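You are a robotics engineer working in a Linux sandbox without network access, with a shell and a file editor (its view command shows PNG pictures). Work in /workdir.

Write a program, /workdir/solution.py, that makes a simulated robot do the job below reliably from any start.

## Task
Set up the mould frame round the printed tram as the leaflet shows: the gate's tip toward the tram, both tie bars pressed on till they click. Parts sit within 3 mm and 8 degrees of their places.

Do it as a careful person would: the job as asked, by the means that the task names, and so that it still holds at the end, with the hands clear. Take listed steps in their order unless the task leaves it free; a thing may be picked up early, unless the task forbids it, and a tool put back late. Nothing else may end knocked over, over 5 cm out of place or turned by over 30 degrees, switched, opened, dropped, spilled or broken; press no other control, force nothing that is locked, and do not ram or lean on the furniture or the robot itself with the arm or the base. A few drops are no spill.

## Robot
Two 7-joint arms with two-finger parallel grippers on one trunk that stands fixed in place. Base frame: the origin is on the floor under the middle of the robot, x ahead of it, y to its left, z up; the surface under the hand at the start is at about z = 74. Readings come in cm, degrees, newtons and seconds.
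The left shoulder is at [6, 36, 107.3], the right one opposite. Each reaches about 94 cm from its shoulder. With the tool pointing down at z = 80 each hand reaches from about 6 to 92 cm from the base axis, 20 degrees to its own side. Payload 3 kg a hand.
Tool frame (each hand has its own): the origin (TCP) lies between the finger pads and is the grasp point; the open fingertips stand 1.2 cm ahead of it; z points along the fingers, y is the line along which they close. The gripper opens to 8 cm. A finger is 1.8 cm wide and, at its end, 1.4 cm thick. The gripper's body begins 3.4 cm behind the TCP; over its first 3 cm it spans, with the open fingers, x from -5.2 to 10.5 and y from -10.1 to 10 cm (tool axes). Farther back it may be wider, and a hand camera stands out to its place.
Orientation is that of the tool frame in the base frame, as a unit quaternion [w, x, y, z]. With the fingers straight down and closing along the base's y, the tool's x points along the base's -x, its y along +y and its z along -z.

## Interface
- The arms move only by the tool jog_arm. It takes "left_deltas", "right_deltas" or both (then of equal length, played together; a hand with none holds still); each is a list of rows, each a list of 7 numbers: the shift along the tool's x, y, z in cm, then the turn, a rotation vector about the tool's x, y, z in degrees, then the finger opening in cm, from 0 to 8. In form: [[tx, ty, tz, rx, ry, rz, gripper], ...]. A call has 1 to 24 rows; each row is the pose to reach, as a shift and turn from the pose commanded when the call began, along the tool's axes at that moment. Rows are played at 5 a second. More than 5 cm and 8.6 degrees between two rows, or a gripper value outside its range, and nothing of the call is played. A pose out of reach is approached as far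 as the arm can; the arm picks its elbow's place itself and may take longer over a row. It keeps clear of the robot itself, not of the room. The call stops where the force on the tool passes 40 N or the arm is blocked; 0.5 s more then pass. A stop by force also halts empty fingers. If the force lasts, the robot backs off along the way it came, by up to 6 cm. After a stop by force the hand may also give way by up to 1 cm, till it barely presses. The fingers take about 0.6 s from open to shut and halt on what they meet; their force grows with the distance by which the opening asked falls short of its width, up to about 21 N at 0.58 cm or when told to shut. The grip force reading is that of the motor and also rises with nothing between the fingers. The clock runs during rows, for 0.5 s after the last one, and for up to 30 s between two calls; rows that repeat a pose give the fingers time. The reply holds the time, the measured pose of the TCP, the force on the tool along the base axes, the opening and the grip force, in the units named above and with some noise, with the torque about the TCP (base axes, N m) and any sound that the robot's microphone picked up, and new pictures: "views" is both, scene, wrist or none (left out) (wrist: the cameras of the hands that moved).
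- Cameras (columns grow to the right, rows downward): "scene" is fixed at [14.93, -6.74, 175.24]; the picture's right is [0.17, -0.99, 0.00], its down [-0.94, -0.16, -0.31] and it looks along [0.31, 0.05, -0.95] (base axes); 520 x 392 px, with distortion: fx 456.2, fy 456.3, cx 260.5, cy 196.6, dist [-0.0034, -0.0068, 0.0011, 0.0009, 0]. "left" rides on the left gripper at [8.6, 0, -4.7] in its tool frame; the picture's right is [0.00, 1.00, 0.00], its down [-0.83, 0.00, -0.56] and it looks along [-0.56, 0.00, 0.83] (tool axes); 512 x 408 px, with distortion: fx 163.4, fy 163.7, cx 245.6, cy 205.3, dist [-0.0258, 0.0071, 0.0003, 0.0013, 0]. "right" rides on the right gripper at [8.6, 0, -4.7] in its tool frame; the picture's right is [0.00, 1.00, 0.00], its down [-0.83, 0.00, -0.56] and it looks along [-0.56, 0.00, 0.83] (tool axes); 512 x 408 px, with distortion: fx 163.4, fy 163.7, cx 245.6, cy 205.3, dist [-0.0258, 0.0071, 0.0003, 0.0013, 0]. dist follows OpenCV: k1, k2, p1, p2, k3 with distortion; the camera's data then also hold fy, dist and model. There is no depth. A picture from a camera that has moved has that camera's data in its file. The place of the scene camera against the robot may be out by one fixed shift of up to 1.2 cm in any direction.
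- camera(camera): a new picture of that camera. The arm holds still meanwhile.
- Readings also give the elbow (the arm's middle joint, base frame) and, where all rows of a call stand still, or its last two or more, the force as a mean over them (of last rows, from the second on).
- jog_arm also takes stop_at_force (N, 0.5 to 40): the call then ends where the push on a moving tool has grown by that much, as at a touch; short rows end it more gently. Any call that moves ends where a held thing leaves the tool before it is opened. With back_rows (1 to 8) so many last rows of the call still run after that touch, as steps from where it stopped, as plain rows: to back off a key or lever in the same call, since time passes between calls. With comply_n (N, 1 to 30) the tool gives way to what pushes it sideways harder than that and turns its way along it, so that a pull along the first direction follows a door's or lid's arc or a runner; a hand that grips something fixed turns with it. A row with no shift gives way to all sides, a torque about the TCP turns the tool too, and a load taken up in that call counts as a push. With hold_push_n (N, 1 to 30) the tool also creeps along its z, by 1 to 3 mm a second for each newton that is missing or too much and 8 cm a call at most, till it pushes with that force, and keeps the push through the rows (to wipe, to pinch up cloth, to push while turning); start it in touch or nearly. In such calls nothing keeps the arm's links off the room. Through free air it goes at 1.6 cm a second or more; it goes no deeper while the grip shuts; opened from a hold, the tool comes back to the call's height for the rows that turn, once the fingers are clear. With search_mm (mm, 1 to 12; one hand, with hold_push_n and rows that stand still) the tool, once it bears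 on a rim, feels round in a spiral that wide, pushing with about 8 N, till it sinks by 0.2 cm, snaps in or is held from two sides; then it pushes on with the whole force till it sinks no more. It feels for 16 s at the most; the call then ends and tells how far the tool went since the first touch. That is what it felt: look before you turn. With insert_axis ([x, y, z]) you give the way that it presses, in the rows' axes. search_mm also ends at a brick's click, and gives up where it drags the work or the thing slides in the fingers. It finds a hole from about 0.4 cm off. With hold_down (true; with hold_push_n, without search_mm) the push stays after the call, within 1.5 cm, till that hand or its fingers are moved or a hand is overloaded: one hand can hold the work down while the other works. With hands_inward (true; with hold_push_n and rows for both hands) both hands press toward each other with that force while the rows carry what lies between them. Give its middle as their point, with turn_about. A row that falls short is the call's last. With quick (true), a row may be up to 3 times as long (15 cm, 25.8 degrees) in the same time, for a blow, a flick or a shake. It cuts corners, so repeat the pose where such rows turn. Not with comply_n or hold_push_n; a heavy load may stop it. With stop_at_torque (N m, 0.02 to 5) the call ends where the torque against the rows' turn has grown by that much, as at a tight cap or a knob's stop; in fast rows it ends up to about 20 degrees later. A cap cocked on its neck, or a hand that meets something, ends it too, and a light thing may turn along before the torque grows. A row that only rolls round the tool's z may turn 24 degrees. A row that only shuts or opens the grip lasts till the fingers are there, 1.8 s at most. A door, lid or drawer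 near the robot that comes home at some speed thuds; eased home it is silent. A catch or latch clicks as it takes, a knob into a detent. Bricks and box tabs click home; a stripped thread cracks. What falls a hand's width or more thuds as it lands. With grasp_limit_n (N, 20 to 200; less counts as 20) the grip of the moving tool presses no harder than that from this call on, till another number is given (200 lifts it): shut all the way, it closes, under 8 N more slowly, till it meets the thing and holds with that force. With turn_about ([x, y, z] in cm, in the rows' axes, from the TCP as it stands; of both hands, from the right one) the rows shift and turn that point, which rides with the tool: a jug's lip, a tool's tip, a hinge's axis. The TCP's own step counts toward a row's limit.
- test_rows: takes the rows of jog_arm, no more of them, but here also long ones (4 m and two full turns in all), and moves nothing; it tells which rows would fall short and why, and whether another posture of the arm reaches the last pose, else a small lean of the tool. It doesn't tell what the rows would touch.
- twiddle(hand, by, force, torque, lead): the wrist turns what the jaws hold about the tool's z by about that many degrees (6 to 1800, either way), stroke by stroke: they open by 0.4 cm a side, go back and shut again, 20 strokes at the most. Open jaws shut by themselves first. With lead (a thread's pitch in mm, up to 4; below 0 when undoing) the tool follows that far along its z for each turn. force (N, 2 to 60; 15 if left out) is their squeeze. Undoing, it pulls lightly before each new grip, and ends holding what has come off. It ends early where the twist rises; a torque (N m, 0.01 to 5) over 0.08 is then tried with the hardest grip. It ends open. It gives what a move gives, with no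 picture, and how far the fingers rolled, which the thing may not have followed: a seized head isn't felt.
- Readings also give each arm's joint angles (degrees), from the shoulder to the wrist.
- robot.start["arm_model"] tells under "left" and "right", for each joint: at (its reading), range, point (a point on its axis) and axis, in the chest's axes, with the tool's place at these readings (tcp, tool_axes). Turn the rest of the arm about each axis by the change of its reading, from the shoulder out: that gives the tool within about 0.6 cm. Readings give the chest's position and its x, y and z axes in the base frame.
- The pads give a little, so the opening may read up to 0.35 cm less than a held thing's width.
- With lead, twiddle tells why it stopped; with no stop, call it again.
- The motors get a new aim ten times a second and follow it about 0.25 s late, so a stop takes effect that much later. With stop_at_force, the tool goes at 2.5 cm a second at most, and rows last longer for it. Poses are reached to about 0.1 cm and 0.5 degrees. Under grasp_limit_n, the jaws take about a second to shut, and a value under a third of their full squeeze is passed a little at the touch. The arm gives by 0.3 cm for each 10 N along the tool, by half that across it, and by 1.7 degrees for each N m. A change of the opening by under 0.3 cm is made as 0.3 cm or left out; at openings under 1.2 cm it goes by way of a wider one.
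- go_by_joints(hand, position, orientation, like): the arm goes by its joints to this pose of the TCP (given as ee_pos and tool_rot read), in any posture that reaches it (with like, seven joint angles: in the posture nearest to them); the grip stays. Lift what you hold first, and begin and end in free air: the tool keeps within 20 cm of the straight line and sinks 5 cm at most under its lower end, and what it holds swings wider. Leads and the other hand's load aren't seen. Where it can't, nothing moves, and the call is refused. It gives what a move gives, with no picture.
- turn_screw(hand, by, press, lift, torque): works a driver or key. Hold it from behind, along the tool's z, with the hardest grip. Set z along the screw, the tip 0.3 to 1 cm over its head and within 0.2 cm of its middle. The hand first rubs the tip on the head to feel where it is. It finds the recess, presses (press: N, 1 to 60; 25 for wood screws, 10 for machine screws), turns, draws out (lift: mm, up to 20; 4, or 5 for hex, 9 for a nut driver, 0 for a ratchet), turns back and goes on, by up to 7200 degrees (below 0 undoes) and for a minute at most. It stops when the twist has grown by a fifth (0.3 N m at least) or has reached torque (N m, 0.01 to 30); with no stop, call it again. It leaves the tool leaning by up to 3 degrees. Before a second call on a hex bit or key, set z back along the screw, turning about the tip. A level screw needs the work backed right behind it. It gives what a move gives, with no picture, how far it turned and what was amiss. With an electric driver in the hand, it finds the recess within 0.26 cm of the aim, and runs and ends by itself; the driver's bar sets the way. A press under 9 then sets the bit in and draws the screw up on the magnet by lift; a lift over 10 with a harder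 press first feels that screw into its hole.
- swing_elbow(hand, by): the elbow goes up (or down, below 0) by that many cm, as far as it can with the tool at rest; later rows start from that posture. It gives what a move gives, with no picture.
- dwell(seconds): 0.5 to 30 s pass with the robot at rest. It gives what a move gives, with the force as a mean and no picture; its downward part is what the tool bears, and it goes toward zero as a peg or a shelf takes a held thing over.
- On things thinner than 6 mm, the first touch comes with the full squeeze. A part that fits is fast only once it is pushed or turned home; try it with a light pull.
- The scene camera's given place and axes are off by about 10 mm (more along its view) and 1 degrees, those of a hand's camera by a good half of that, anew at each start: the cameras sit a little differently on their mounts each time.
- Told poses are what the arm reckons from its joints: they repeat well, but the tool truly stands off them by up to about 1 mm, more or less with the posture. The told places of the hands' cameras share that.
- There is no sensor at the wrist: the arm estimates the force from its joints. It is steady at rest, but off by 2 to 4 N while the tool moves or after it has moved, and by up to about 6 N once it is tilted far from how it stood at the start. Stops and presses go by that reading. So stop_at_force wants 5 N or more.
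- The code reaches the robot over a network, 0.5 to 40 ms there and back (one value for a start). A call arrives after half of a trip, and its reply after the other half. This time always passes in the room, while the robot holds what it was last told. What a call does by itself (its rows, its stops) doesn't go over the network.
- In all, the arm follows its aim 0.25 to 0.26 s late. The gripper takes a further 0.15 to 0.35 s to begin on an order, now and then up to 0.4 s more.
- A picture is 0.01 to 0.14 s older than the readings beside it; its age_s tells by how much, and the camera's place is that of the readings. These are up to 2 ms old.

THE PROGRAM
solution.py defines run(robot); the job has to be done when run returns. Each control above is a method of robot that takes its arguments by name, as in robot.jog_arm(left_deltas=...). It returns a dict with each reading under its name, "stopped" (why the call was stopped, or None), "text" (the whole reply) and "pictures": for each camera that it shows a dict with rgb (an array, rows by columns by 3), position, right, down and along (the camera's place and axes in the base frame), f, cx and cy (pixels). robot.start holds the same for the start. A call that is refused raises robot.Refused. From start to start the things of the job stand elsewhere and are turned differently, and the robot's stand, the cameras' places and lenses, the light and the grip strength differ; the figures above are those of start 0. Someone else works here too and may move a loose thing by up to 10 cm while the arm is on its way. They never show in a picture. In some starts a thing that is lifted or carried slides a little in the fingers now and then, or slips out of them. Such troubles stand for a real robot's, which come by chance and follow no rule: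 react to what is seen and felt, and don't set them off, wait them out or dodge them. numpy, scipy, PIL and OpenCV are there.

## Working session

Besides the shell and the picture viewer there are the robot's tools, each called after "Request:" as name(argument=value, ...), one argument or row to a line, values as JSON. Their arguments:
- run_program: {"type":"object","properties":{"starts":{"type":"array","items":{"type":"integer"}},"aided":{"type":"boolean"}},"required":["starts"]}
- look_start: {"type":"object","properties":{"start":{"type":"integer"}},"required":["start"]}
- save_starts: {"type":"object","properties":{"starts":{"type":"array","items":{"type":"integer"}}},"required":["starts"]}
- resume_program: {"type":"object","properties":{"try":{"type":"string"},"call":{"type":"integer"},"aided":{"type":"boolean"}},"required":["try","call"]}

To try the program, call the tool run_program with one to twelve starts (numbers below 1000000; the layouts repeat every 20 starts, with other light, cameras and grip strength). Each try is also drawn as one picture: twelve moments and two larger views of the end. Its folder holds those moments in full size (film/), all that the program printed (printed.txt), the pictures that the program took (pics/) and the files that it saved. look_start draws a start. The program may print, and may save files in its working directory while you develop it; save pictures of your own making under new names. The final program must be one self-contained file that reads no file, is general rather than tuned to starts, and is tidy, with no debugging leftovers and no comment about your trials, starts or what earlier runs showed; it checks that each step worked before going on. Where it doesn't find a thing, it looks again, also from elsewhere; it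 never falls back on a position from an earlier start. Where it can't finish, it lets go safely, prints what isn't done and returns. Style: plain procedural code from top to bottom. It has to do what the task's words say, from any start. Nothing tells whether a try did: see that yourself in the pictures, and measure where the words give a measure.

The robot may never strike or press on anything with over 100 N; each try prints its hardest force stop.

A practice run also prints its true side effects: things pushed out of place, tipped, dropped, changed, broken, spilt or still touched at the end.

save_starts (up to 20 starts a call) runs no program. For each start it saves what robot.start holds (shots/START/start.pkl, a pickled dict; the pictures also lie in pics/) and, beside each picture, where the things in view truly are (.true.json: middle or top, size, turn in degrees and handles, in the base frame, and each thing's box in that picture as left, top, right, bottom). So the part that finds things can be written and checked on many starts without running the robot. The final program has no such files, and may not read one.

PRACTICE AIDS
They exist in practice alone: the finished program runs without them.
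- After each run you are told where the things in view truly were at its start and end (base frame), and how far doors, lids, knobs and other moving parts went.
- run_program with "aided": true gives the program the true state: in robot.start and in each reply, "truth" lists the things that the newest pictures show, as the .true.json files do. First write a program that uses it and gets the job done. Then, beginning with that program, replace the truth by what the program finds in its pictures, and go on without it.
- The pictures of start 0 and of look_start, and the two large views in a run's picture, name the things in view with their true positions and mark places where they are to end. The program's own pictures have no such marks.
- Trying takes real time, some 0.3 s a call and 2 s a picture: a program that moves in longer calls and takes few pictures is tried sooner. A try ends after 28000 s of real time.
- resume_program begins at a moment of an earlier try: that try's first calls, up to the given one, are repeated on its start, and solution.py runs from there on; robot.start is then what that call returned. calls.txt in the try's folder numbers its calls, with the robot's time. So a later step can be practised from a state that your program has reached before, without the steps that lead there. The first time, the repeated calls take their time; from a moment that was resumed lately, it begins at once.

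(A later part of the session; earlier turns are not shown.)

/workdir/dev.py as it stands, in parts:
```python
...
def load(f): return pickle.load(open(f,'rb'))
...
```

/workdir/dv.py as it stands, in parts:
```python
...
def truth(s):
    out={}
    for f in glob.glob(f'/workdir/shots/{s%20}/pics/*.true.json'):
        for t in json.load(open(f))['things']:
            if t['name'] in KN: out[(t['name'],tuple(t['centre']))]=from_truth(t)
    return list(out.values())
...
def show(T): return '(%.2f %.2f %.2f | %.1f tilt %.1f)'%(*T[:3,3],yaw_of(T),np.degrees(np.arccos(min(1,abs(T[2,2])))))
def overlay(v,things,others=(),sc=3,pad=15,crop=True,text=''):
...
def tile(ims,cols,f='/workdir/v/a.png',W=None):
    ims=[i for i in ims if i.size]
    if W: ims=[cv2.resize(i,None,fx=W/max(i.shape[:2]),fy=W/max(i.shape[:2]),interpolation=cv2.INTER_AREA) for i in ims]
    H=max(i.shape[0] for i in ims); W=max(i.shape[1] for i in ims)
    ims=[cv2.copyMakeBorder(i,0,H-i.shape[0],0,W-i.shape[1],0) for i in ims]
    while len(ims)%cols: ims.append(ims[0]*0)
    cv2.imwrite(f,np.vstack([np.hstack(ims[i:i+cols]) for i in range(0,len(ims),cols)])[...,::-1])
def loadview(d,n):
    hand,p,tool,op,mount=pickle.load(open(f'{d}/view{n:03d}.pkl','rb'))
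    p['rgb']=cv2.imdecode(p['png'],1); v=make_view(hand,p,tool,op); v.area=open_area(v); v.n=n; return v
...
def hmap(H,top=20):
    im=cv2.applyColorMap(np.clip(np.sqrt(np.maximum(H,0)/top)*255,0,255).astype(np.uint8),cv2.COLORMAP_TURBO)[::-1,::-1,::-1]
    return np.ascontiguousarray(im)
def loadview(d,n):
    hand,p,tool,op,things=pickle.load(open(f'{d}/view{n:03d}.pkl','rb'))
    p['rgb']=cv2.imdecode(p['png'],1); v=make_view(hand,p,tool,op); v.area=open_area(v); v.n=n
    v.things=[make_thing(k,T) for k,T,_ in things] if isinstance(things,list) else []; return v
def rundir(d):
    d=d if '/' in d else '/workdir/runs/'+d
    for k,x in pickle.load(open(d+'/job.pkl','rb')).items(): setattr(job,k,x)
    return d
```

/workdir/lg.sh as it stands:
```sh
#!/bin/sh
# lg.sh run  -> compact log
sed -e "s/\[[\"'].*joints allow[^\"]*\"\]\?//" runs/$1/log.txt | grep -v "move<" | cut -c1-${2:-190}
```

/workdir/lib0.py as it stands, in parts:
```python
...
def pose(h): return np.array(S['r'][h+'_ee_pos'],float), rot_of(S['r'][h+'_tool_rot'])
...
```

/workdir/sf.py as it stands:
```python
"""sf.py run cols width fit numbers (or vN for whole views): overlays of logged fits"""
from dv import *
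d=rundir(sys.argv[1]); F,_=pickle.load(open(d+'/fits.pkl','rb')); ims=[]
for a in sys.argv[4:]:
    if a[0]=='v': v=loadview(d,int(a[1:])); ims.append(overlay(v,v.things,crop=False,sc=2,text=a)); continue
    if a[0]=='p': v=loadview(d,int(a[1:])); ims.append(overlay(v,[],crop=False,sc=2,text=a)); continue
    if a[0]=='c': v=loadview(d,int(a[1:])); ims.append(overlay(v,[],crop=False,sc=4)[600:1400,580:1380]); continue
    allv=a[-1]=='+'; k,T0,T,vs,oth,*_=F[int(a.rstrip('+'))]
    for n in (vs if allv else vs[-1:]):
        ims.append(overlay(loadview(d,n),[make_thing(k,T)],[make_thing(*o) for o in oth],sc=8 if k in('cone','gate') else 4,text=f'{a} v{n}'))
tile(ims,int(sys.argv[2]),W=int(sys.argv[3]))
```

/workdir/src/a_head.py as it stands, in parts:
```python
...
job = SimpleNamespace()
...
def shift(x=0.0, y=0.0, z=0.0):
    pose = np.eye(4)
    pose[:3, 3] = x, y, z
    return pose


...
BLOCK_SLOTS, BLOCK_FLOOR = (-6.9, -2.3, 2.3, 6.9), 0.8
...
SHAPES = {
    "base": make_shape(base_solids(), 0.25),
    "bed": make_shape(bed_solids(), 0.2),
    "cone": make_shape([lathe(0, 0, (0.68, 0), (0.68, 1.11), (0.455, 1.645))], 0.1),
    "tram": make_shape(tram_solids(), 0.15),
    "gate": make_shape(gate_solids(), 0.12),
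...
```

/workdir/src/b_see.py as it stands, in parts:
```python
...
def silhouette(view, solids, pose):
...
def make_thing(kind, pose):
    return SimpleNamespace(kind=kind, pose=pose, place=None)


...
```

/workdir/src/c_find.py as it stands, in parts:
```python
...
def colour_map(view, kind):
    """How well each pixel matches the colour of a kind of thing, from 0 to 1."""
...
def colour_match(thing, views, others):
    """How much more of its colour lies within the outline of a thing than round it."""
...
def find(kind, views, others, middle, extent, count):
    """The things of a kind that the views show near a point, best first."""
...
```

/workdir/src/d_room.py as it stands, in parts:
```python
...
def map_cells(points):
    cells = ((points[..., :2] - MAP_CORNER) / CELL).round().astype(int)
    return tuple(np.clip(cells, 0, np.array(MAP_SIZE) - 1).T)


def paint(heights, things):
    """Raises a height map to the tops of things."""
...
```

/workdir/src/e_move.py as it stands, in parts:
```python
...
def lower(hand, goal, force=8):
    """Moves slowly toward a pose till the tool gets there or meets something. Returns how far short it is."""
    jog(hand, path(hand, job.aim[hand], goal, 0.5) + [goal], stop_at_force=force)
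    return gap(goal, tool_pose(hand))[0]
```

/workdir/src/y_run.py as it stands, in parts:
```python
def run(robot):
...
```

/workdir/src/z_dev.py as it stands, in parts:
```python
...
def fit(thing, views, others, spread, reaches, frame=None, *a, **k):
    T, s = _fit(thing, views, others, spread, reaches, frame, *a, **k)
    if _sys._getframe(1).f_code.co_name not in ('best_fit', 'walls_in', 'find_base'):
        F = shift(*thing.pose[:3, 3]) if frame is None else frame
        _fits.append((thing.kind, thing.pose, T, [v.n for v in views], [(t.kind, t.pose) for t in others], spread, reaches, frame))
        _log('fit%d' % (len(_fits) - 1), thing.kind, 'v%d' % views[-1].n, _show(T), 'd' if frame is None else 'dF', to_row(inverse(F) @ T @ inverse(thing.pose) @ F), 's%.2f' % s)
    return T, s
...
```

```bash
cd /workdir && for r in 012_start12 012_start5 012_start10; do echo == $r; ./lg.sh $r 400 | grep -E "put_in.*jog.*\{|lower<put_in|put_in<run fit|lower<slide|slide<run|SLIDE" | sed -e 's/stopped in row [0-9]* ([a-z]* hand)://; s/the force on the tool changed by as much as was asked.*/TOUCH/; s/stop_at_force/saf/' | cut -c1-200 | grep -v "^#\(55\|64\|65\|68\|73\|74\) "; done
```

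```text
== 012_start12
#97 lower<put_in jog l {'saf': 8} (47.76 8.26 81.79|90.2 t0.1) miss [0.02 0.1  5.29] F [-1.6 -0.3  1.9] w5.69  TOUCH
#98 put_in<run jog l {'hold_push_n': 10, 'search_mm': 2.5} (47.84 8.12 76.59|90.2 t2.6) miss [ 0.08 -0.14 -5.2 ] F [-1.9 -0.3 -0.6] w5.69  it sank and bears again, or is held from two sides; the comm 
#102 put_in<run fit21 bed v35 (47.83 5.03 75.18|-89.9 t0.5) d [-0.03 -0.07  0.06 -0.42  0.11  0.13] s0.88
#122 lower<put_in jog r {'saf': 8} (46.03 9.76 78.63|-90.2 t0.2) miss [-0.   -0.    0.55] F [ 0.5 -0.2 -0.5] w1.27  TOUCH
#123 put_in<run jog r {'hold_push_n': 10, 'search_mm': 2.5} (46.04 9.65 78.07|-89.8 t0.4) miss [ 0.01 -0.11 -0.56] F [-0.8  0.6  1. ] w1.27  it sank and bears again, or is held from two sides; the com
#127 put_in<run fit38 cone v43 (46.02 9.63 76.83|30.0 t0.5) d [ 0.   -0.09  0.04  0.53 -0.08 -0.05] s0.91
#145 lower<put_in jog r {'saf': 8} (49.70 9.70 78.22|-120.0 t0.3) miss [ 0.03 -0.04  0.03] F [-0.9 -1.   2.1] w1.26  TOUCH
#149 put_in<run fit55 cone v51 (49.60 9.67 76.89|-0.1 t0.6) d [-0.02 -0.03  0.05  0.48 -0.28 -0.05] s0.84
#169 lower<put_in jog l {'saf': 8} (49.65 2.35 79.02|89.9 t0.4) miss [ 0.02 -0.    0.76] F [ 0.4 -1.1 -1.5] w1.25  TOUCH
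#170 put_in<run jog l {'hold_push_n': 10, 'search_mm': 2.5} (49.66 2.09 78.32|89.8 t0.2) miss [ 0.01 -0.26 -0.7 ] F [ 0.7 -1.7 -0.2] w1.25  it sank and bears again, or is held from two sides; the comm
#174 put_in<run fit72 cone v59 (49.70 2.34 76.80|-135.0 t0.2) d [ 0.04  0.01 -0.03  0.1   0.16  0.02] s0.95
#192 lower<put_in jog l {'saf': 8} (47.76 5.63 78.25|90.1 t0.2) miss [-0.01 -0.03  0.14] F [-2.1 -0.9  0.8] w1.92  
#196 put_in<run fit89 tram v67 (47.82 5.78 76.36|89.7 t1.6) d [-0.02  0.08  0.03  1.31 -0.74 -0.2 ] s0.91
#217 lower<put_in jog r {'saf': 8} (47.81 0.13 78.17|-90.2 t0.4) miss [-0.    0.07 -0.01] F [-0.3 -1.6  1.2] w1.73  
#221 put_in<run fit106 gate v75 (47.81 -0.02 76.42|-89.6 t0.6) d [-0.01 -0.05  0.05  0.46 -0.05  0.48] s0.83
#241 lower<put_in jog l {'saf': 8} (50.92 5.13 85.38|89.5 t0.2) miss [-0.01  0.04  0.05] F [-2.3 -1.4 -2.9] w0.32  
#245 lower<put_in jog l {'saf': 8} (50.96 5.06 80.32|89.8 t0.3) miss [ 0.03 -0.03  0.15] F [-3.5 -0.3 -1.5] w0.32  TOUCH
#249 put_in<run fit123 long wall v83 (50.92 5.12 75.22|89.9 t0.4) d [-0.08  0.01  0.03 -0.49  0.21  0.01] s0.96
#266 lower<put_in jog l {'saf': 8} (44.70 5.09 85.36|89.8 t0.3) miss [ 0.06 -0.06  0.02] F [-1.1  1.1 -1.5] w0.32  
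#270 lower<put_in jog l {'saf': 8} (44.70 5.12 80.32|89.8 t0.2) miss [ 0.06 -0.03  0.14] F [ 0.1  0.6 -1. ] w0.32  TOUCH
#274 put_in<run fit140 long wall v91 (44.70 5.08 75.22|89.8 t0.2) d [-0.   -0.02  0.03 -0.09 -0.3  -0.12] s0.96
#294 lower<put_in jog r {'saf': 8} (47.96 -2.24 84.75|-179.9 t0.6) miss [0.08 0.02 0.01] F [0.7 0.5 1. ] w0.35  
#298 lower<put_in jog r {'saf': 8} (47.94 -2.25 79.75|-179.9 t0.3) miss [0.06 0.01 0.17] F [-0.7 -0.1  2.3] w0.35  TOUCH
#302 put_in<run fit157 short wall v99 (47.84 -2.22 75.24|0.1 t0.4) d [-0.04 -0.01  0.03  0.07 -0.16  0.12] s0.98
#322 lower<put_in jog l {'saf': 8} (47.76 12.30 85.47|-179.9 t9.3) miss [-0.08 -0.01  0.68] F [-0.6  0.4 -2.7] w0.35  TOUCH
#326 lower<put_in jog l {'saf': 8} (47.74 12.27 84.88|-179.9 t9.5) miss [-0.1  -0.04  5.25] F [-5.2  1.4  2.2] w0.35  TOUCH
#327 put_in<run jog l {'hold_push_n': 10, 'search_mm': 2.5} (47.64 12.26 79.85|179.6 t9.3) miss [-0.1  -0.01 -5.03] F [0.3 0.5 8.4] w0.35  , 'the left tool went since the first touch: [-0.07, -0.01, -
#332 put_in<run fit174 short wall v107 (47.88 12.30 75.18|179.7 t0.4) d [-0.   -0.02  0.    0.39 -0.02 -0.2 ] s0.98
#352 lower<put_in jog r {'saf': 8} (47.83 -2.24 82.07|179.9 t0.4) miss [-0.    0.    0.17] F [-2.4 -3.2 -0.4] w1.73  TOUCH
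#353 put_in<run jog r {'hold_push_n': 25} (47.85 -2.24 81.94|179.8 t0.4) miss [ 0.02  0.   -0.13] F [-10.4 -10.1  25.9] w1.73  , 'heard: snap']
#358 put_in<run fit191 tie bar v115 (47.85 -2.22 80.37|-0.1 t0.5) d [-0.02  0.01 -0.09  0.12 -0.36 -0.06] s0.85
#358 run<run SLIDE tie bar (63.19 30.96 73.90|4.0 t0.2) left cost 2.4 tool (62.00 30.22 75.79|30.0 t30.0) step [-1.91 -4.62  0.  ] 2.2s
#367 lower<slide jog l {'saf': 6} (61.85 30.18 76.82|30.1 t29.9) miss [-0.06 -0.02  1.93] F [-0.3 -1.9  0.9] w0.00  TOUCH
#368 slide<run jog l  (59.96 25.56 76.61|30.1 t30.0) miss [ 0.02 -0.   -0.01] F [-1.4 -0.2 -0.8] w0.00  
#371 run<run SLIDE tie bar (62.64 29.50 73.99|4.2 t0.0) left cost 1.4 tool (61.61 28.86 76.22|30.0 t15.0) step [-1.34 -3.23  0.  ] 2.0s
#376 lower<slide jog l {'saf': 6} (61.66 28.87 76.76|30.1 t15.1) miss [0.02 0.05 1.44] F [ 0.2 -1.9  1.6] w0.00  TOUCH
#377 slide<run jog l  (61.23 27.71 76.74|29.9 t15.1) miss [0.91 2.07 0.18] F [ 0.5 -1.9  2.2] w0.00  the force on the tool passed its limit at 40 N (the readings , 'stops so far: 1, the hardest at 40 
#380 run<run SLIDE tie bar (62.65 28.88 74.01|4.4 t0.1) left cost 0.3 tool (62.65 28.83 76.51|135.0 t0.0) step [-2.47 -2.47  0.  ] 1.9s
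#385 lower<slide jog l {'saf': 6} (62.83 28.69 76.56|135.2 t0.0) miss [ 0.1  -0.01  0.95] F [-2.1 -0.5 -0.7] w0.00  TOUCH
#386 slide<run jog l  (61.87 27.80 76.55|135.2 t0.0) miss [1.51 1.58 0.19] F [-2.5 -0.5  0.8] w0.00  the force on the tool passed its limit at 40 N (the readings , 'stops so far: 2, the hardest at 40 
#389 run<run SLIDE tie bar (62.53 28.63 73.97|4.4 t0.0) left cost 0.0 tool (62.53 28.58 76.47|135.0 t0.0) step [-2.47 -2.47  0.  ] 1.9s
#394 lower<slide jog l {'saf': 6} (62.53 28.49 76.56|134.8 t0.1) miss [-0.03  0.    0.99] F [-2.1 -1.8 -0.4] w0.00  TOUCH
#395 slide<run jog l  (60.12 26.02 76.54|134.9 t0.3) miss [0.06 0.   0.18] F [ 0.  -1.   5.2] w0.02  , 'stops so far: 2, the hardest at 40 N']
#398 run<run SLIDE tie bar (62.05 27.94 73.97|5.0 t0.1) left cost 0.0 tool (62.05 27.90 76.47|135.0 t0.0) step [-0.77 -1.85  0.  ] 0.9s
#403 lower<slide jog l {'saf': 6} (62.11 27.82 76.56|135.3 t0.1) miss [-0.01  0.01  0.99] F [-3.3 -0.6  0.1] w0.00  TOUCH
#404 slide<run jog l  (61.40 25.92 76.55|135.3 t0.2) miss [ 0.06 -0.05  0.19] F [-1.2  1.1  5.2] w0.00  , 'stops so far: 2, the hardest at 40 N']
== 012_start5
#78 lower<put_in jog r {'saf': 8} (52.79 5.05 76.64|-89.8 t0.3) miss [-0.01  0.03  0.17] F [-0.3 -0.4  3.5] w5.67  
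#82 put_in<run fit17 bed v31 (52.81 5.02 75.24|-89.8 t0.1) d [-0.    0.05  0.06  0.09  0.14  0.22] s0.87
#100 lower<put_in jog r {'saf': 8} (51.03 9.68 78.04|-90.0 t0.5) miss [-0.    0.04  0.04] F [ 1.3 -0.2  0.9] w1.26  
#104 put_in<run fit34 cone v39 (51.04 9.60 76.88|15.0 t0.1) d [ 0.04 -0.09  0.04  0.09 -0.01 -0.05] s0.90
#122 lower<put_in jog r {'saf': 8} (54.65 9.72 78.16|-134.6 t0.3) miss [0.05 0.07 0.04] F [2.4 2.2 1.5] w1.26  
#126 put_in<run fit51 cone v47 (54.61 9.66 76.83|-44.9 t0.2) d [ 0.01 -0.02 -0.02  0.16 -0.02  0.03] s0.95
#144 lower<put_in jog r {'saf': 8} (54.64 2.24 78.17|-89.7 t0.3) miss [0.03 0.05 0.05] F [1.5 1.6 4.5] w1.26  
#148 put_in<run fit68 cone v55 (54.65 2.16 76.84|0.1 t0.5) d [ 0.03 -0.06 -0.03  0.03 -0.26 -0.01] s0.87
#166 lower<put_in jog r {'saf': 8} (52.82 5.65 78.36|-90.2 t0.6) miss [0.02 0.06 0.28] F [1.2 0.1 7.1] w1.91  
#170 put_in<run fit85 tram v63 (52.81 5.55 76.39|90.1 t1.3) d [ 0.   -0.03  0.04 -1.26 -0.16  0.04] s0.89
#191 lower<put_in jog l {'saf': 8} (52.79 0.08 78.18|90.2 t0.6) miss [ 0.06 -0.01  0.09] F [ 1.   0.6 -0.1] w1.70  
#195 put_in<run fit102 gate v71 (52.73 0.10 76.27|-89.6 t0.2) d [-0.02  0.04 -0.05 -0.07  0.09  0.43] s0.77
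#213 lower<put_in jog l {'saf': 8} (55.97 5.08 85.24|90.2 t0.5) miss [ 0.   -0.02  0.  ] F [-0.3 -1.  -1.9] w0.29  
#217 lower<put_in jog l {'saf': 8} (55.94 5.05 80.26|89.8 t0.4) miss [-0.03 -0.05  0.18] F [-1.  -1.3 -0.8] w0.29  TOUCH
#221 put_in<run fit119 long wall v79 (55.87 5.06 75.36|89.7 t0.3) d [-0.02 -0.02  0.15 -0.36 -0.16 -0.25] s0.98
#238 lower<put_in jog l {'saf': 8} (49.71 5.14 85.20|90.1 t0.3) miss [ 0.02  0.04 -0.1 ] F [-0.6 -0.6 -1.9] w0.29  
#242 lower<put_in jog l {'saf': 8} (49.71 5.10 80.34|90.2 t0.1) miss [ 0.02 -0.    0.2 ] F [-2.3  0.4  2.5] w0.29  
#246 put_in<run fit136 long wall v87 (49.62 5.00 75.38|90.0 t0.5) d [ 0.02 -0.07  0.17 -0.46  0.12  0.02] s0.95
#262 lower<put_in jog l {'saf': 8} (52.82 -2.14 84.73|-179.6 t10.0) miss [-0.07 -0.04  0.  ] F [ 1.1 -1.1  0. ] w0.34  
#266 lower<put_in jog l {'saf': 8} (52.87 -2.15 79.79|-179.7 t10.0) miss [-0.02 -0.05  0.22] F [ 0.1 -0.7  0.4] w0.34  TOUCH
#270 put_in<run fit153 short wall v95 (52.89 -2.16 75.23|-180.0 t0.9) d [ 0.08 -0.01  0.04 -0.23  0.89 -0.07] s0.97
#287 lower<put_in jog l {'saf': 8} (52.87 12.46 84.89|-179.8 t9.8) miss [0.03 0.07 0.14] F [-1.  -1.3 -0.8] w0.34  TOUCH
#291 lower<put_in jog l {'saf': 8} (52.83 12.33 79.83|-179.8 t9.8) miss [-0.01 -0.06  0.24] F [ 1.1 -3.2 -1.3] w0.34  TOUCH
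#295 put_in<run fit170 short wall v103 (52.78 12.28 75.24|-180.0 t0.2) d [-0.   -0.    0.06  0.05 -0.03  0.03] s1.00
#312 lower<put_in jog l {'saf': 8} (52.79 -2.18 82.24|-179.7 t0.5) miss [ 0.02 -0.07  0.56] F [ 0.3  0.6 -2.4] w1.70  TOUCH
#313 put_in<run jog l {'hold_push_n': 25} (52.81 -2.18 81.76|-179.8 t0.2) miss [ 0.02  0.   -0.48] F [-9.7  6.8 25.8] w1.70  , 'heard: snap']
#318 put_in<run fit187 tie bar v111 (52.82 -2.13 80.38|-179.9 t0.5) d [ 0.01  0.03 -0.08 -0.21 -0.38  0.01] s0.88
#318 run<run SLIDE tie bar (62.51 33.87 73.96|161.7 t0.5) left cost 1.2 tool (61.39 33.60 76.18|-165.0 t15.0) step [-0.  -9.5  0. ] 2.1s
#323 lower<slide jog l {'saf': 6} (61.41 33.64 76.66|-165.0 t15.0) miss [ 0.01 -0.01  1.38] F [ 0.2  1.3 -1.9] w0.00  TOUCH
#324 slide<run jog l  (61.46 24.13 76.41|-164.9 t15.0) miss [ 0.05 -0.01 -0.05] F [-0.2  0.6 -2.1] w0.00  
#327 run<run SLIDE tie bar (62.67 33.20 73.95|161.6 t0.2) left cost 1.2 tool (61.55 32.93 76.17|-165.0 t15.0) step [-0. -7.  0.] 2.7s
#332 lower<slide jog l {'saf': 6} (61.65 32.92 76.67|-165.0 t15.0) miss [ 0.04 -0.01  1.4 ] F [ 0.2  0.2 -1.4] w0.00  TOUCH
#333 slide<run jog l  (61.69 31.71 76.66|-165.1 t14.7) miss [0.04 5.79 0.19] F [-0.5 -0.2 -2.4] w0.82  the force on the tool passed its limit at 40 N (the readings , 'stops so far: 1, the hardest at 4
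#336 run<run SLIDE tie bar (62.87 32.56 73.95|162.1 t0.1) left cost 1.2 tool (61.87 32.02 76.17|-150.0 t15.0) step [ 2.68 -6.47  0.  ] 2.7s
#341 lower<slide jog l {'saf': 6} (61.96 32.22 76.66|-150.1 t14.9) miss [-0.    0.09  1.39] F [-0.5 -1.7 -1.1] w0.00  TOUCH
#342 slide<run jog l  (62.13 32.04 76.69|-150.1 t14.9) miss [-2.51  6.29  0.23] F [-2.  -2.4 -0.6] w0.00  the force on the tool passed its limit at 40 N (the readings , 'stops so far: 2, the hardest a
#345 run<run SLIDE tie bar (62.98 32.52 73.95|162.1 t0.3) left cost 1.2 tool (61.98 31.97 76.18|-150.0 t15.0) step [ 2.68 -6.47  0.  ] 3.1s
#350 lower<slide jog l {'saf': 6} (62.03 32.06 76.69|-150.1 t15.0) miss [ 0.   -0.01  1.41] F [-1.6 -2.1 -0.9] w0.00  the force on the tool passed its limit at 40 N (the readings , 'stops so far: 3, t
#351 slide<run jog l  (64.73 25.60 76.51|-150.1 t15.0) miss [0.02 0.01 0.02] F [-0.3 -0.8 -1.4] w0.00  , 'stops so far: 3, the hardest at 40 N']
#354 run<run SLIDE tie bar (63.10 32.46 73.96|162.1 t0.2) left cost 1.2 tool (62.10 31.91 76.18|-150.0 t15.0) step [ 2.68 -6.47  0.  ] 2.9s
#359 lower<slide jog l {'saf': 6} (62.18 31.96 76.70|-150.1 t15.0) miss [-0.   -0.01  1.42] F [-0.7 -0.1 -2.3] w0.00  the force on the tool passed its limit at 40 N (the readings , 'stops so far: 4, t
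#360 slide<run jog l  (64.89 25.52 76.52|-150.1 t15.0) miss [0.03 0.03 0.02] F [-2.8 -0.3 -1. ] w0.00  , 'stops so far: 4, the hardest at 40 N']
== 012_start10
#93 lower<put_in jog r {'saf': 8} (52.76 -4.96 76.70|-89.8 t0.3) miss [0.06 0.01 0.14] F [-1.6 -1.9  8. ] w5.68  
#97 put_in<run fit24 bed v35 (52.74 -4.93 75.24|-89.8 t0.2) d [-0.    0.01  0.06  0.09 -0.05 -0.01] s0.91
#115 lower<put_in jog r {'saf': 8} (50.98 -0.21 78.21|-89.8 t0.3) miss [0.04 0.05 0.08] F [ 0.1  0.4 -0.2] w1.26  
#119 put_in<run fit41 cone v43 (50.92 -0.28 76.84|45.2 t0.3) d [-0.03 -0.04 -0.05  0.02 -0.27 -0.  ] s0.98
#137 lower<put_in jog r {'saf': 8} (54.58 -0.12 78.33|-89.7 t0.2) miss [0.04 0.   0.05] F [ 0.1 -1.6  2.3] w1.29  
#141 put_in<run fit58 cone v51 (54.54 -0.24 76.87|15.2 t0.3) d [ 0.01 -0.    0.    0.17 -0.02  0.04] s0.95
#159 lower<put_in jog r {'saf': 8} (54.54 -7.64 78.85|-104.8 t0.2) miss [-0.01  0.04  0.76] F [-1.4  0.6 -0.1] w1.26  TOUCH
#160 put_in<run jog r {'hold_push_n': 10, 'search_mm': 2.5} (54.70 -7.66 78.15|-104.7 t0.2) miss [ 0.16 -0.02 -0.7 ] F [0.  0.  0.6] w1.26  it sank and bears again, or is held from two sides; the com 
#164 put_in<run fit75 cone v59 (54.66 -7.73 76.87|90.2 t0.3) d [ 0.09 -0.   -0.01 -0.02 -0.16  0.01] s0.97
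#182 lower<put_in jog r {'saf': 8} (52.78 -4.45 78.23|-90.0 t0.2) miss [ 0.04 -0.01  0.09] F [-1.6 -0.4  3.1] w1.94  
#186 put_in<run fit92 tram v67 (52.75 -4.28 76.32|89.8 t1.2) d [ 0.01  0.07 -0.03 -0.76  0.62 -0.39] s0.90
#206 lower<put_in jog r {'saf': 8} (52.77 -9.97 78.65|-90.0 t0.5) miss [ 0.05 -0.11  0.54] F [-1.1  0.4  0.1] w1.73  TOUCH
#207 put_in<run jog r {'hold_push_n': 10, 'search_mm': 2.5} (52.86 -9.74 78.18|-89.8 t0.7) miss [ 0.09  0.23 -0.47] F [-1.1 -0.1  0.3] w1.73  it sank and bears again, or is held from two sides; the co
#211 put_in<run fit109 gate v75 (52.88 -9.97 76.45|-89.7 t0.7) d [ 0.13 -0.03  0.05 -0.23  0.83  0.18] s0.94
```

```bash
cd /workdir && cat t5.py; cat t4.py | head -40; python sf.py 012_start12 3 520 v116 v117 v118 p15 p13 p14
```

```text
from dv import *
cal=pickle.load(open('cal20.pkl','rb'))
job.robot=SimpleNamespace(start=pickle.load(open('shots/0/start.pkl','rb')))
print(len(FINGER_SKIN),len(BODY_SKIN)); ims=[]
for s in map(int,sys.argv[1:]):
    T=cal[s,'right'][0]; bx=round((T[0,3]-2.8)/5)*5+2.8; by=round(T[1,3]/5)*5
    base=make_thing('base',shift(bx,by,74)@turn('z',-90)); tr=truth(s); t=time.time()
    job.surroundings=np.zeros(MAP_SIZE,np.float32)
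    if s in (2,4,11,18):
        V=loadrun(f'010_start{s}'); H={h:[v for v in V if v.hand==h][:6] for h in SIDE}
        P=np.vstack([stereo_points(H[h][k],[H[h][k-1],H[h][k+1]]) for h in SIDE for k in (2,3,4)])
        job.surroundings,mat=map_surroundings(P,H['left']+H['right'],tr+[base]); im=hmap(paint(job.surroundings,tr+[base])); im[mat[::-1,::-1]]=90; ims.append(im)
    line=''; t=time.time()
    for kind,places in PLACES.items():
        for place,part in zip(places,[x for x in tr if x.kind==kind]):
            room=make_room([base]+[x for x in tr if x is not part])
            p=plan_grasp(part,[base.pose@place@turn('z',a) for a in GRIPS[kind][2]],room)
            if p is None: line+=f' | {kind} NONE'
            else:
                lean=np.degrees(np.arccos(-p.grip[2,2]))
                line+=f' {kind[:2]}{p.hand[0].upper()}'+(f'[{p.cost:.1f} x{p.grip[0,3]:.1f} z{p.grip[2,3]:.1f} l{lean:.0f} m{clearance(room,part.pose@p.grip,p.opening)}{" RELAY" if p.goal is None else ""}]' if p.cost>1.5 else '')
            part.pose=base.pose@place
    print(s,line,round(time.time()-t,1),flush=True)
if ims: tile(ims,2,W=800)
from dv import *
ims=[]
for s in (2,4,11,18):
    V=loadrun(f'010_start{s}'); t=time.time()
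    H={h:[v for v in V if v.hand==h][:6] for h in SIDE}; hi=H['left']+H['right']
    base=make_thing('base',job.base['right']); tr=truth(s)
    B=find('block',hi,[base],(58,0),42,6); print(s,'blocks',time.time()-t)
    for b in B[:4]:
        W=walls_in(b,H['left'],[base]); print('  ',show(b.pose),round(b.score,2),[(w.kind[0],round(w.score,2),round(w.colour,2),show(w.pose)) for w in W])
    print(time.time()-t); t=time.time()
    P=np.vstack([stereo_points(H[h][k],[H[h][k-1],H[h][k+1]]) for h in SIDE for k in (2,3,4)])
    M=map_surroundings(P,tr+[base]); print(len(P),time.time()-t)
    ims.append(hmap(paint(M,tr+[base])))
tile(ims,2,W=900)
```

View /workdir/v/a.png

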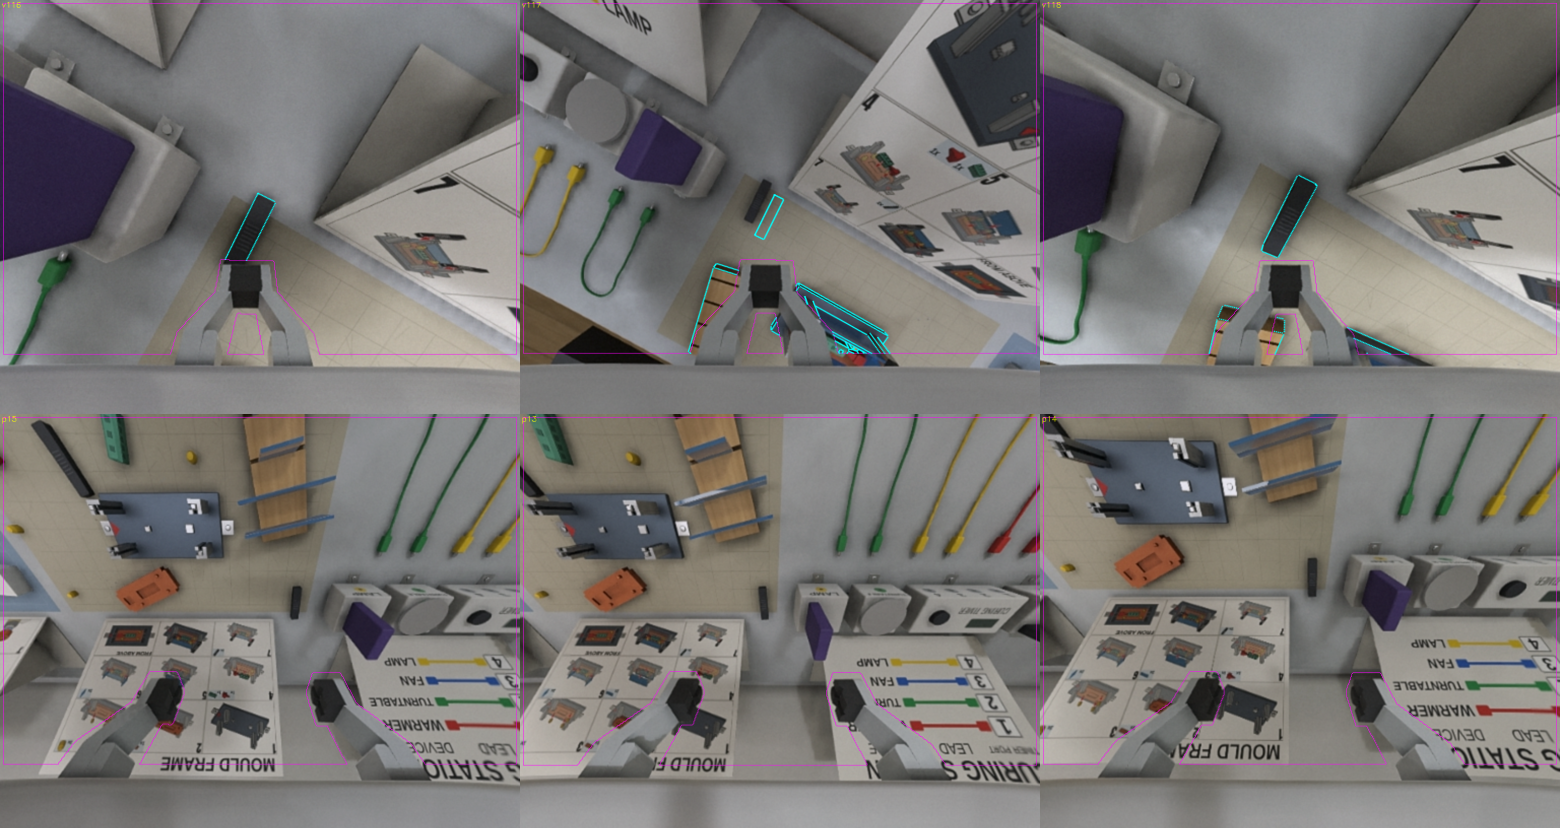

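```bash
cd /workdir && cat > hm.py <<'EOF'
"""hm.py run... : height maps with things at first view after the survey"""
from dv import *
ims=[]
for r in sys.argv[1:]:
    d=rundir(r); m=np.load(d+'/maps.npz'); 
    for n in range(18,40):
        v=loadview(d,n)
        if len(v.things)>1: break
    H=paint(m['s'],v.things); im=hmap(H); im[(m['m']&(H==0))[::-1,::-1]]=90
    for x in range(20,100,10):
        y=900-1-int((x-15)*10); cv2.line(im,(0,y),(1300,y),(200,200,200),1); cv2.putText(im,str(x),(150,y-2),0,0.6,(255,255,255),1)
    for y in range(-50,60,10):
        x=1300-1-int((y+65)*10); cv2.line(im,(x,0),(x,900),(200,200,200),1); cv2.putText(im,str(y),(x+2,790),0,0.6,(255,255,255),1)
    for x in range(35,90,5):
        for y in range(-45,55,5):
            h=H[map_cells(np.array([x,y,0.]))]
            if m['s'][map_cells(np.array([x,y,0.]))]>0: cv2.putText(im,'%.0f'%h,(1300-int((y+65)*10)-8,900-int((x-15)*10)+5),0,0.5,(0,0,0),1)
    ims.append(im[150:800,120:1150])
tile(ims,2 if len(ims)>1 else 1,W=None if len(ims)<2 else 850)
EOF
python hm.py 012_start12 012_start5 012_start10
```

```text
(no output)
```

View /workdir/v/a.png

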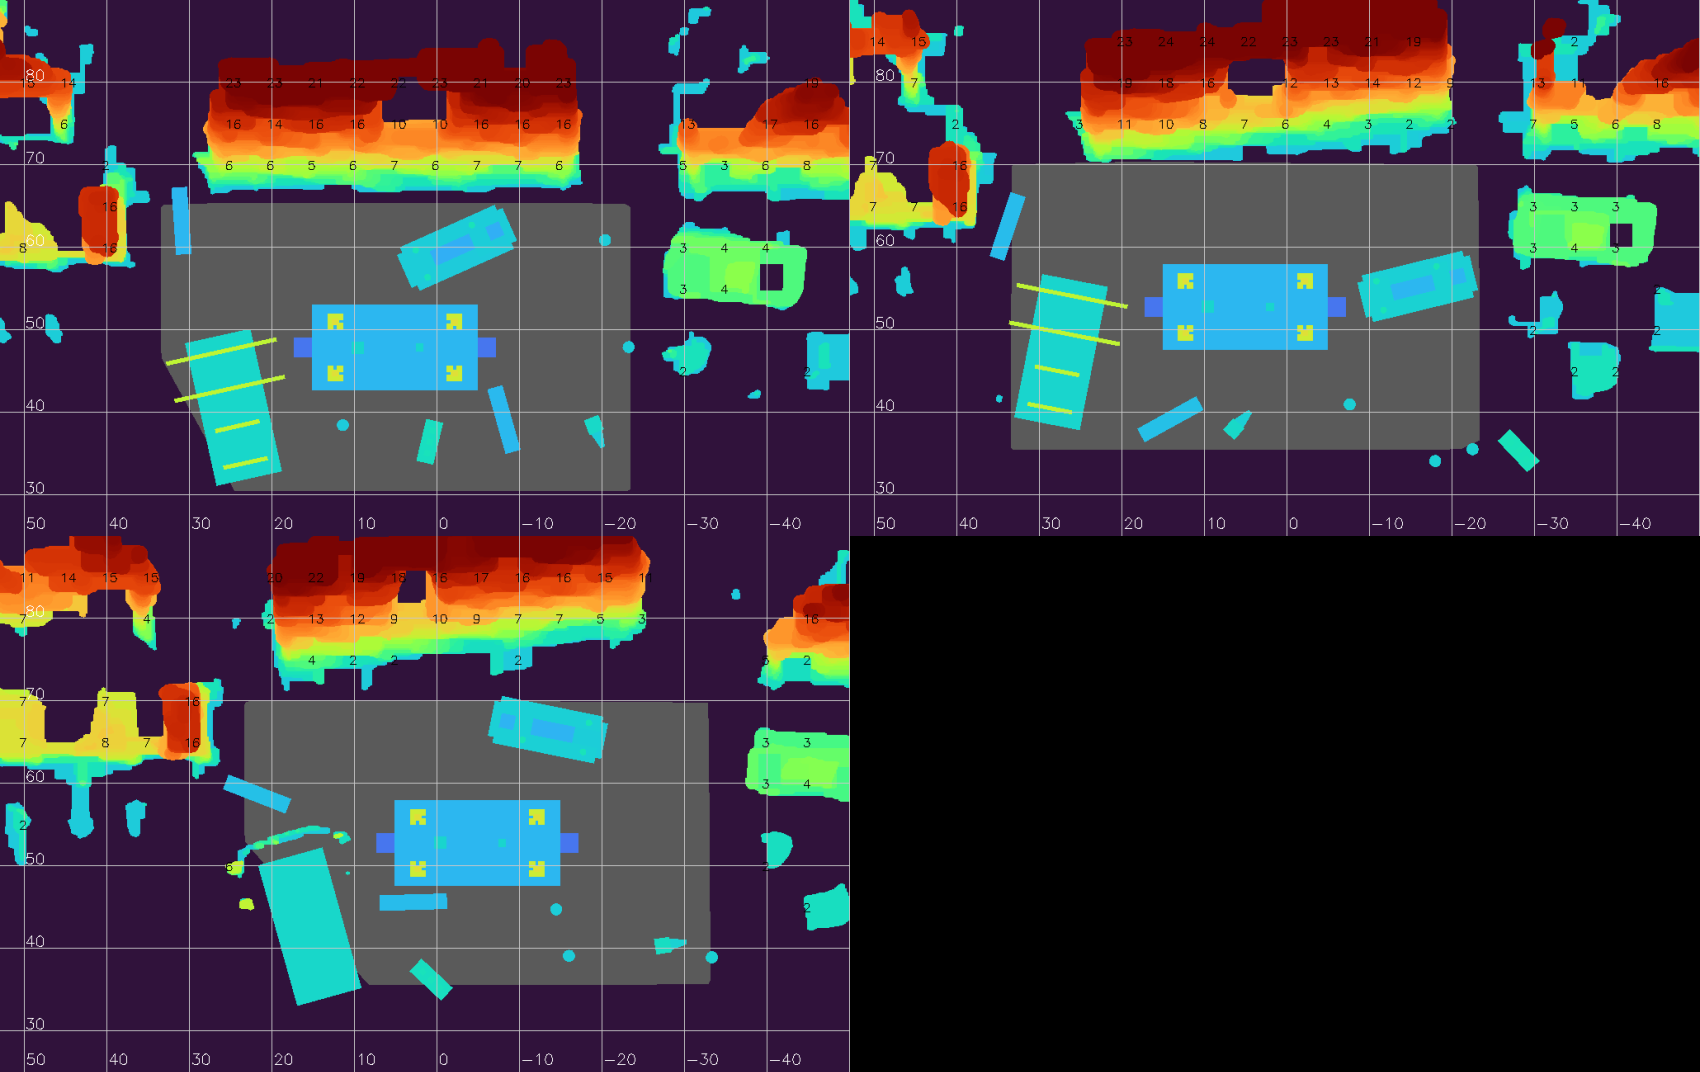

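```bash
cd /workdir && cat > t6.py <<'EOF'
from dv import *
d=rundir('012_start10'); V=[loadview(d,n) for n in range(26)]
H=[v for v in V if v.tool[2,3]>100]; print([v.n for v in H])
base=make_thing('base',job.base['left'])
print([ (t.kind,show(t.pose)) for t in truth(10) if t.kind in('block','long wall','short wall')])
B=find('block',H,[base],(58,0),42,6)
for b in B: print(show(b.pose),b.score)
b=B[0]; ims=[]
for y in BLOCK_SLOTS:
  for kind in ('long wall','short wall'):
    w=make_thing(kind,b.pose@shift(0,y,BLOCK_FLOOR)); w.pose,s=fit(w,H,[b,base],(0.5,0.2,0,0,0,1),(4,3,2,1.5),w.pose)
    print(y,kind,show(w.pose),round(s,2),round(colour_match(w,H,[base]),2))
W=[t for t in truth(10) if 'wall' in t.kind]
for v in H[6:12:2]:
    im=overlay(v,W+[b],sc=4); ims.append(im)
    v2=SimpleNamespace(**vars(v)); v2.image=np.dstack([colour_map(v,'long wall')*255]*3); ims.append(overlay(v2,W+[b],sc=4))
tile(ims,6,W=300)
v=H[8]; hsv=cv2.cvtColor(cv2.GaussianBlur(v.image,(0,0),.6),cv2.COLOR_RGB2HSV)
for w in W:
    m=silhouette(v,SHAPES[w.kind].solids,w.pose); print(w.kind,np.percentile(hsv[m],[20,50,80],axis=0).T)
EOF
python t6.py
```

```text
[0, 1, 2, 3, 4, 5, 12, 13, 14, 15, 16, 17]
[('long wall', '(51.40 17.80 74.80 | -75.0 tilt 0.0)'), ('long wall', '(47.00 16.50 74.80 | -75.0 tilt 0.0)'), ('short wall', '(42.50 15.30 74.80 | -75.0 tilt 0.0)'), ('short wall', '(38.10 14.10 74.80 | -75.0 tilt 0.0)'), ('block', '(44.70 15.90 74.00 | -75.0 tilt 0.0)')]
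(42.61 15.42 74.01 | 105.6 tilt 0.1) 0.49517602
(26.15 35.98 74.00 | -0.2 tilt 0.2) 0.3118489648671457
-6.9 long wall (49.36 17.18 74.81 | 106.3 tilt 0.1) 0.11 -0.12
-6.9 short wall (49.58 17.13 74.81 | 106.2 tilt 0.1) 0.16 -0.13
-2.3 long wall (45.22 16.33 74.81 | 105.5 tilt 0.1) 0.12 -0.08
-2.3 short wall (45.21 16.31 74.81 | 105.7 tilt 0.1) 0.11 -0.07
2.3 long wall (40.54 14.64 74.81 | 106.2 tilt 0.1) 0.1 -0.04
2.3 short wall (40.56 14.72 74.81 | 105.6 tilt 0.1) 0.07 -0.06
6.9 long wall (36.27 13.41 74.81 | 105.3 tilt 0.1) 0.12 0.02
6.9 short wall (35.65 14.43 74.82 | 105.4 tilt 0.1) 0.28 -0.03
long wall [[210.07 213.21 216.7 ]
 [  0.11   0.24   0.37]
 [ 86.02  98.62 107.38]]
long wall [[ 28.81 212.34 218.57]
 [  0.06   0.17   0.36]
 [ 85.41  93.76 102.74]]
short wall [[ 20.34 211.21 271.37]
 [  0.07   0.16   0.36]
 [ 71.15  79.79  96.95]]Traceback (most recent call last):
  File "/workdir/t6.py", line 20, in <module>
    m=silhouette(v,SHAPES[w.kind].solids,w.pose); print(w.kind,np.percentile(hsv[m],[20,50,80],axis=0).T)
                                                               ~~~~~~~~~~~~~^^^^^^^^^^^^^^^^^^^^^^^^^^
    return _quantile_unchecked(
        a, q, axis, out, overwrite_input, method, keepdims, weights)
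    return _ureduce(a,
                    func=_quantile_ureduce_func,
    ...<5 lines>...
                    overwrite_input=overwrite_input,
                    method=method)
    r = func(a, **kwargs)
    result = _quantile(arr,
                       quantiles=q,
    ...<2 lines>...
                       out=out,
                       weights=wgt)
    slices_having_nans = np.isnan(arr[-1, ...])
                                  ~~~^^^^^^^^^
IndexError: index -1 is out of bounds for axis 0 with size 0
```

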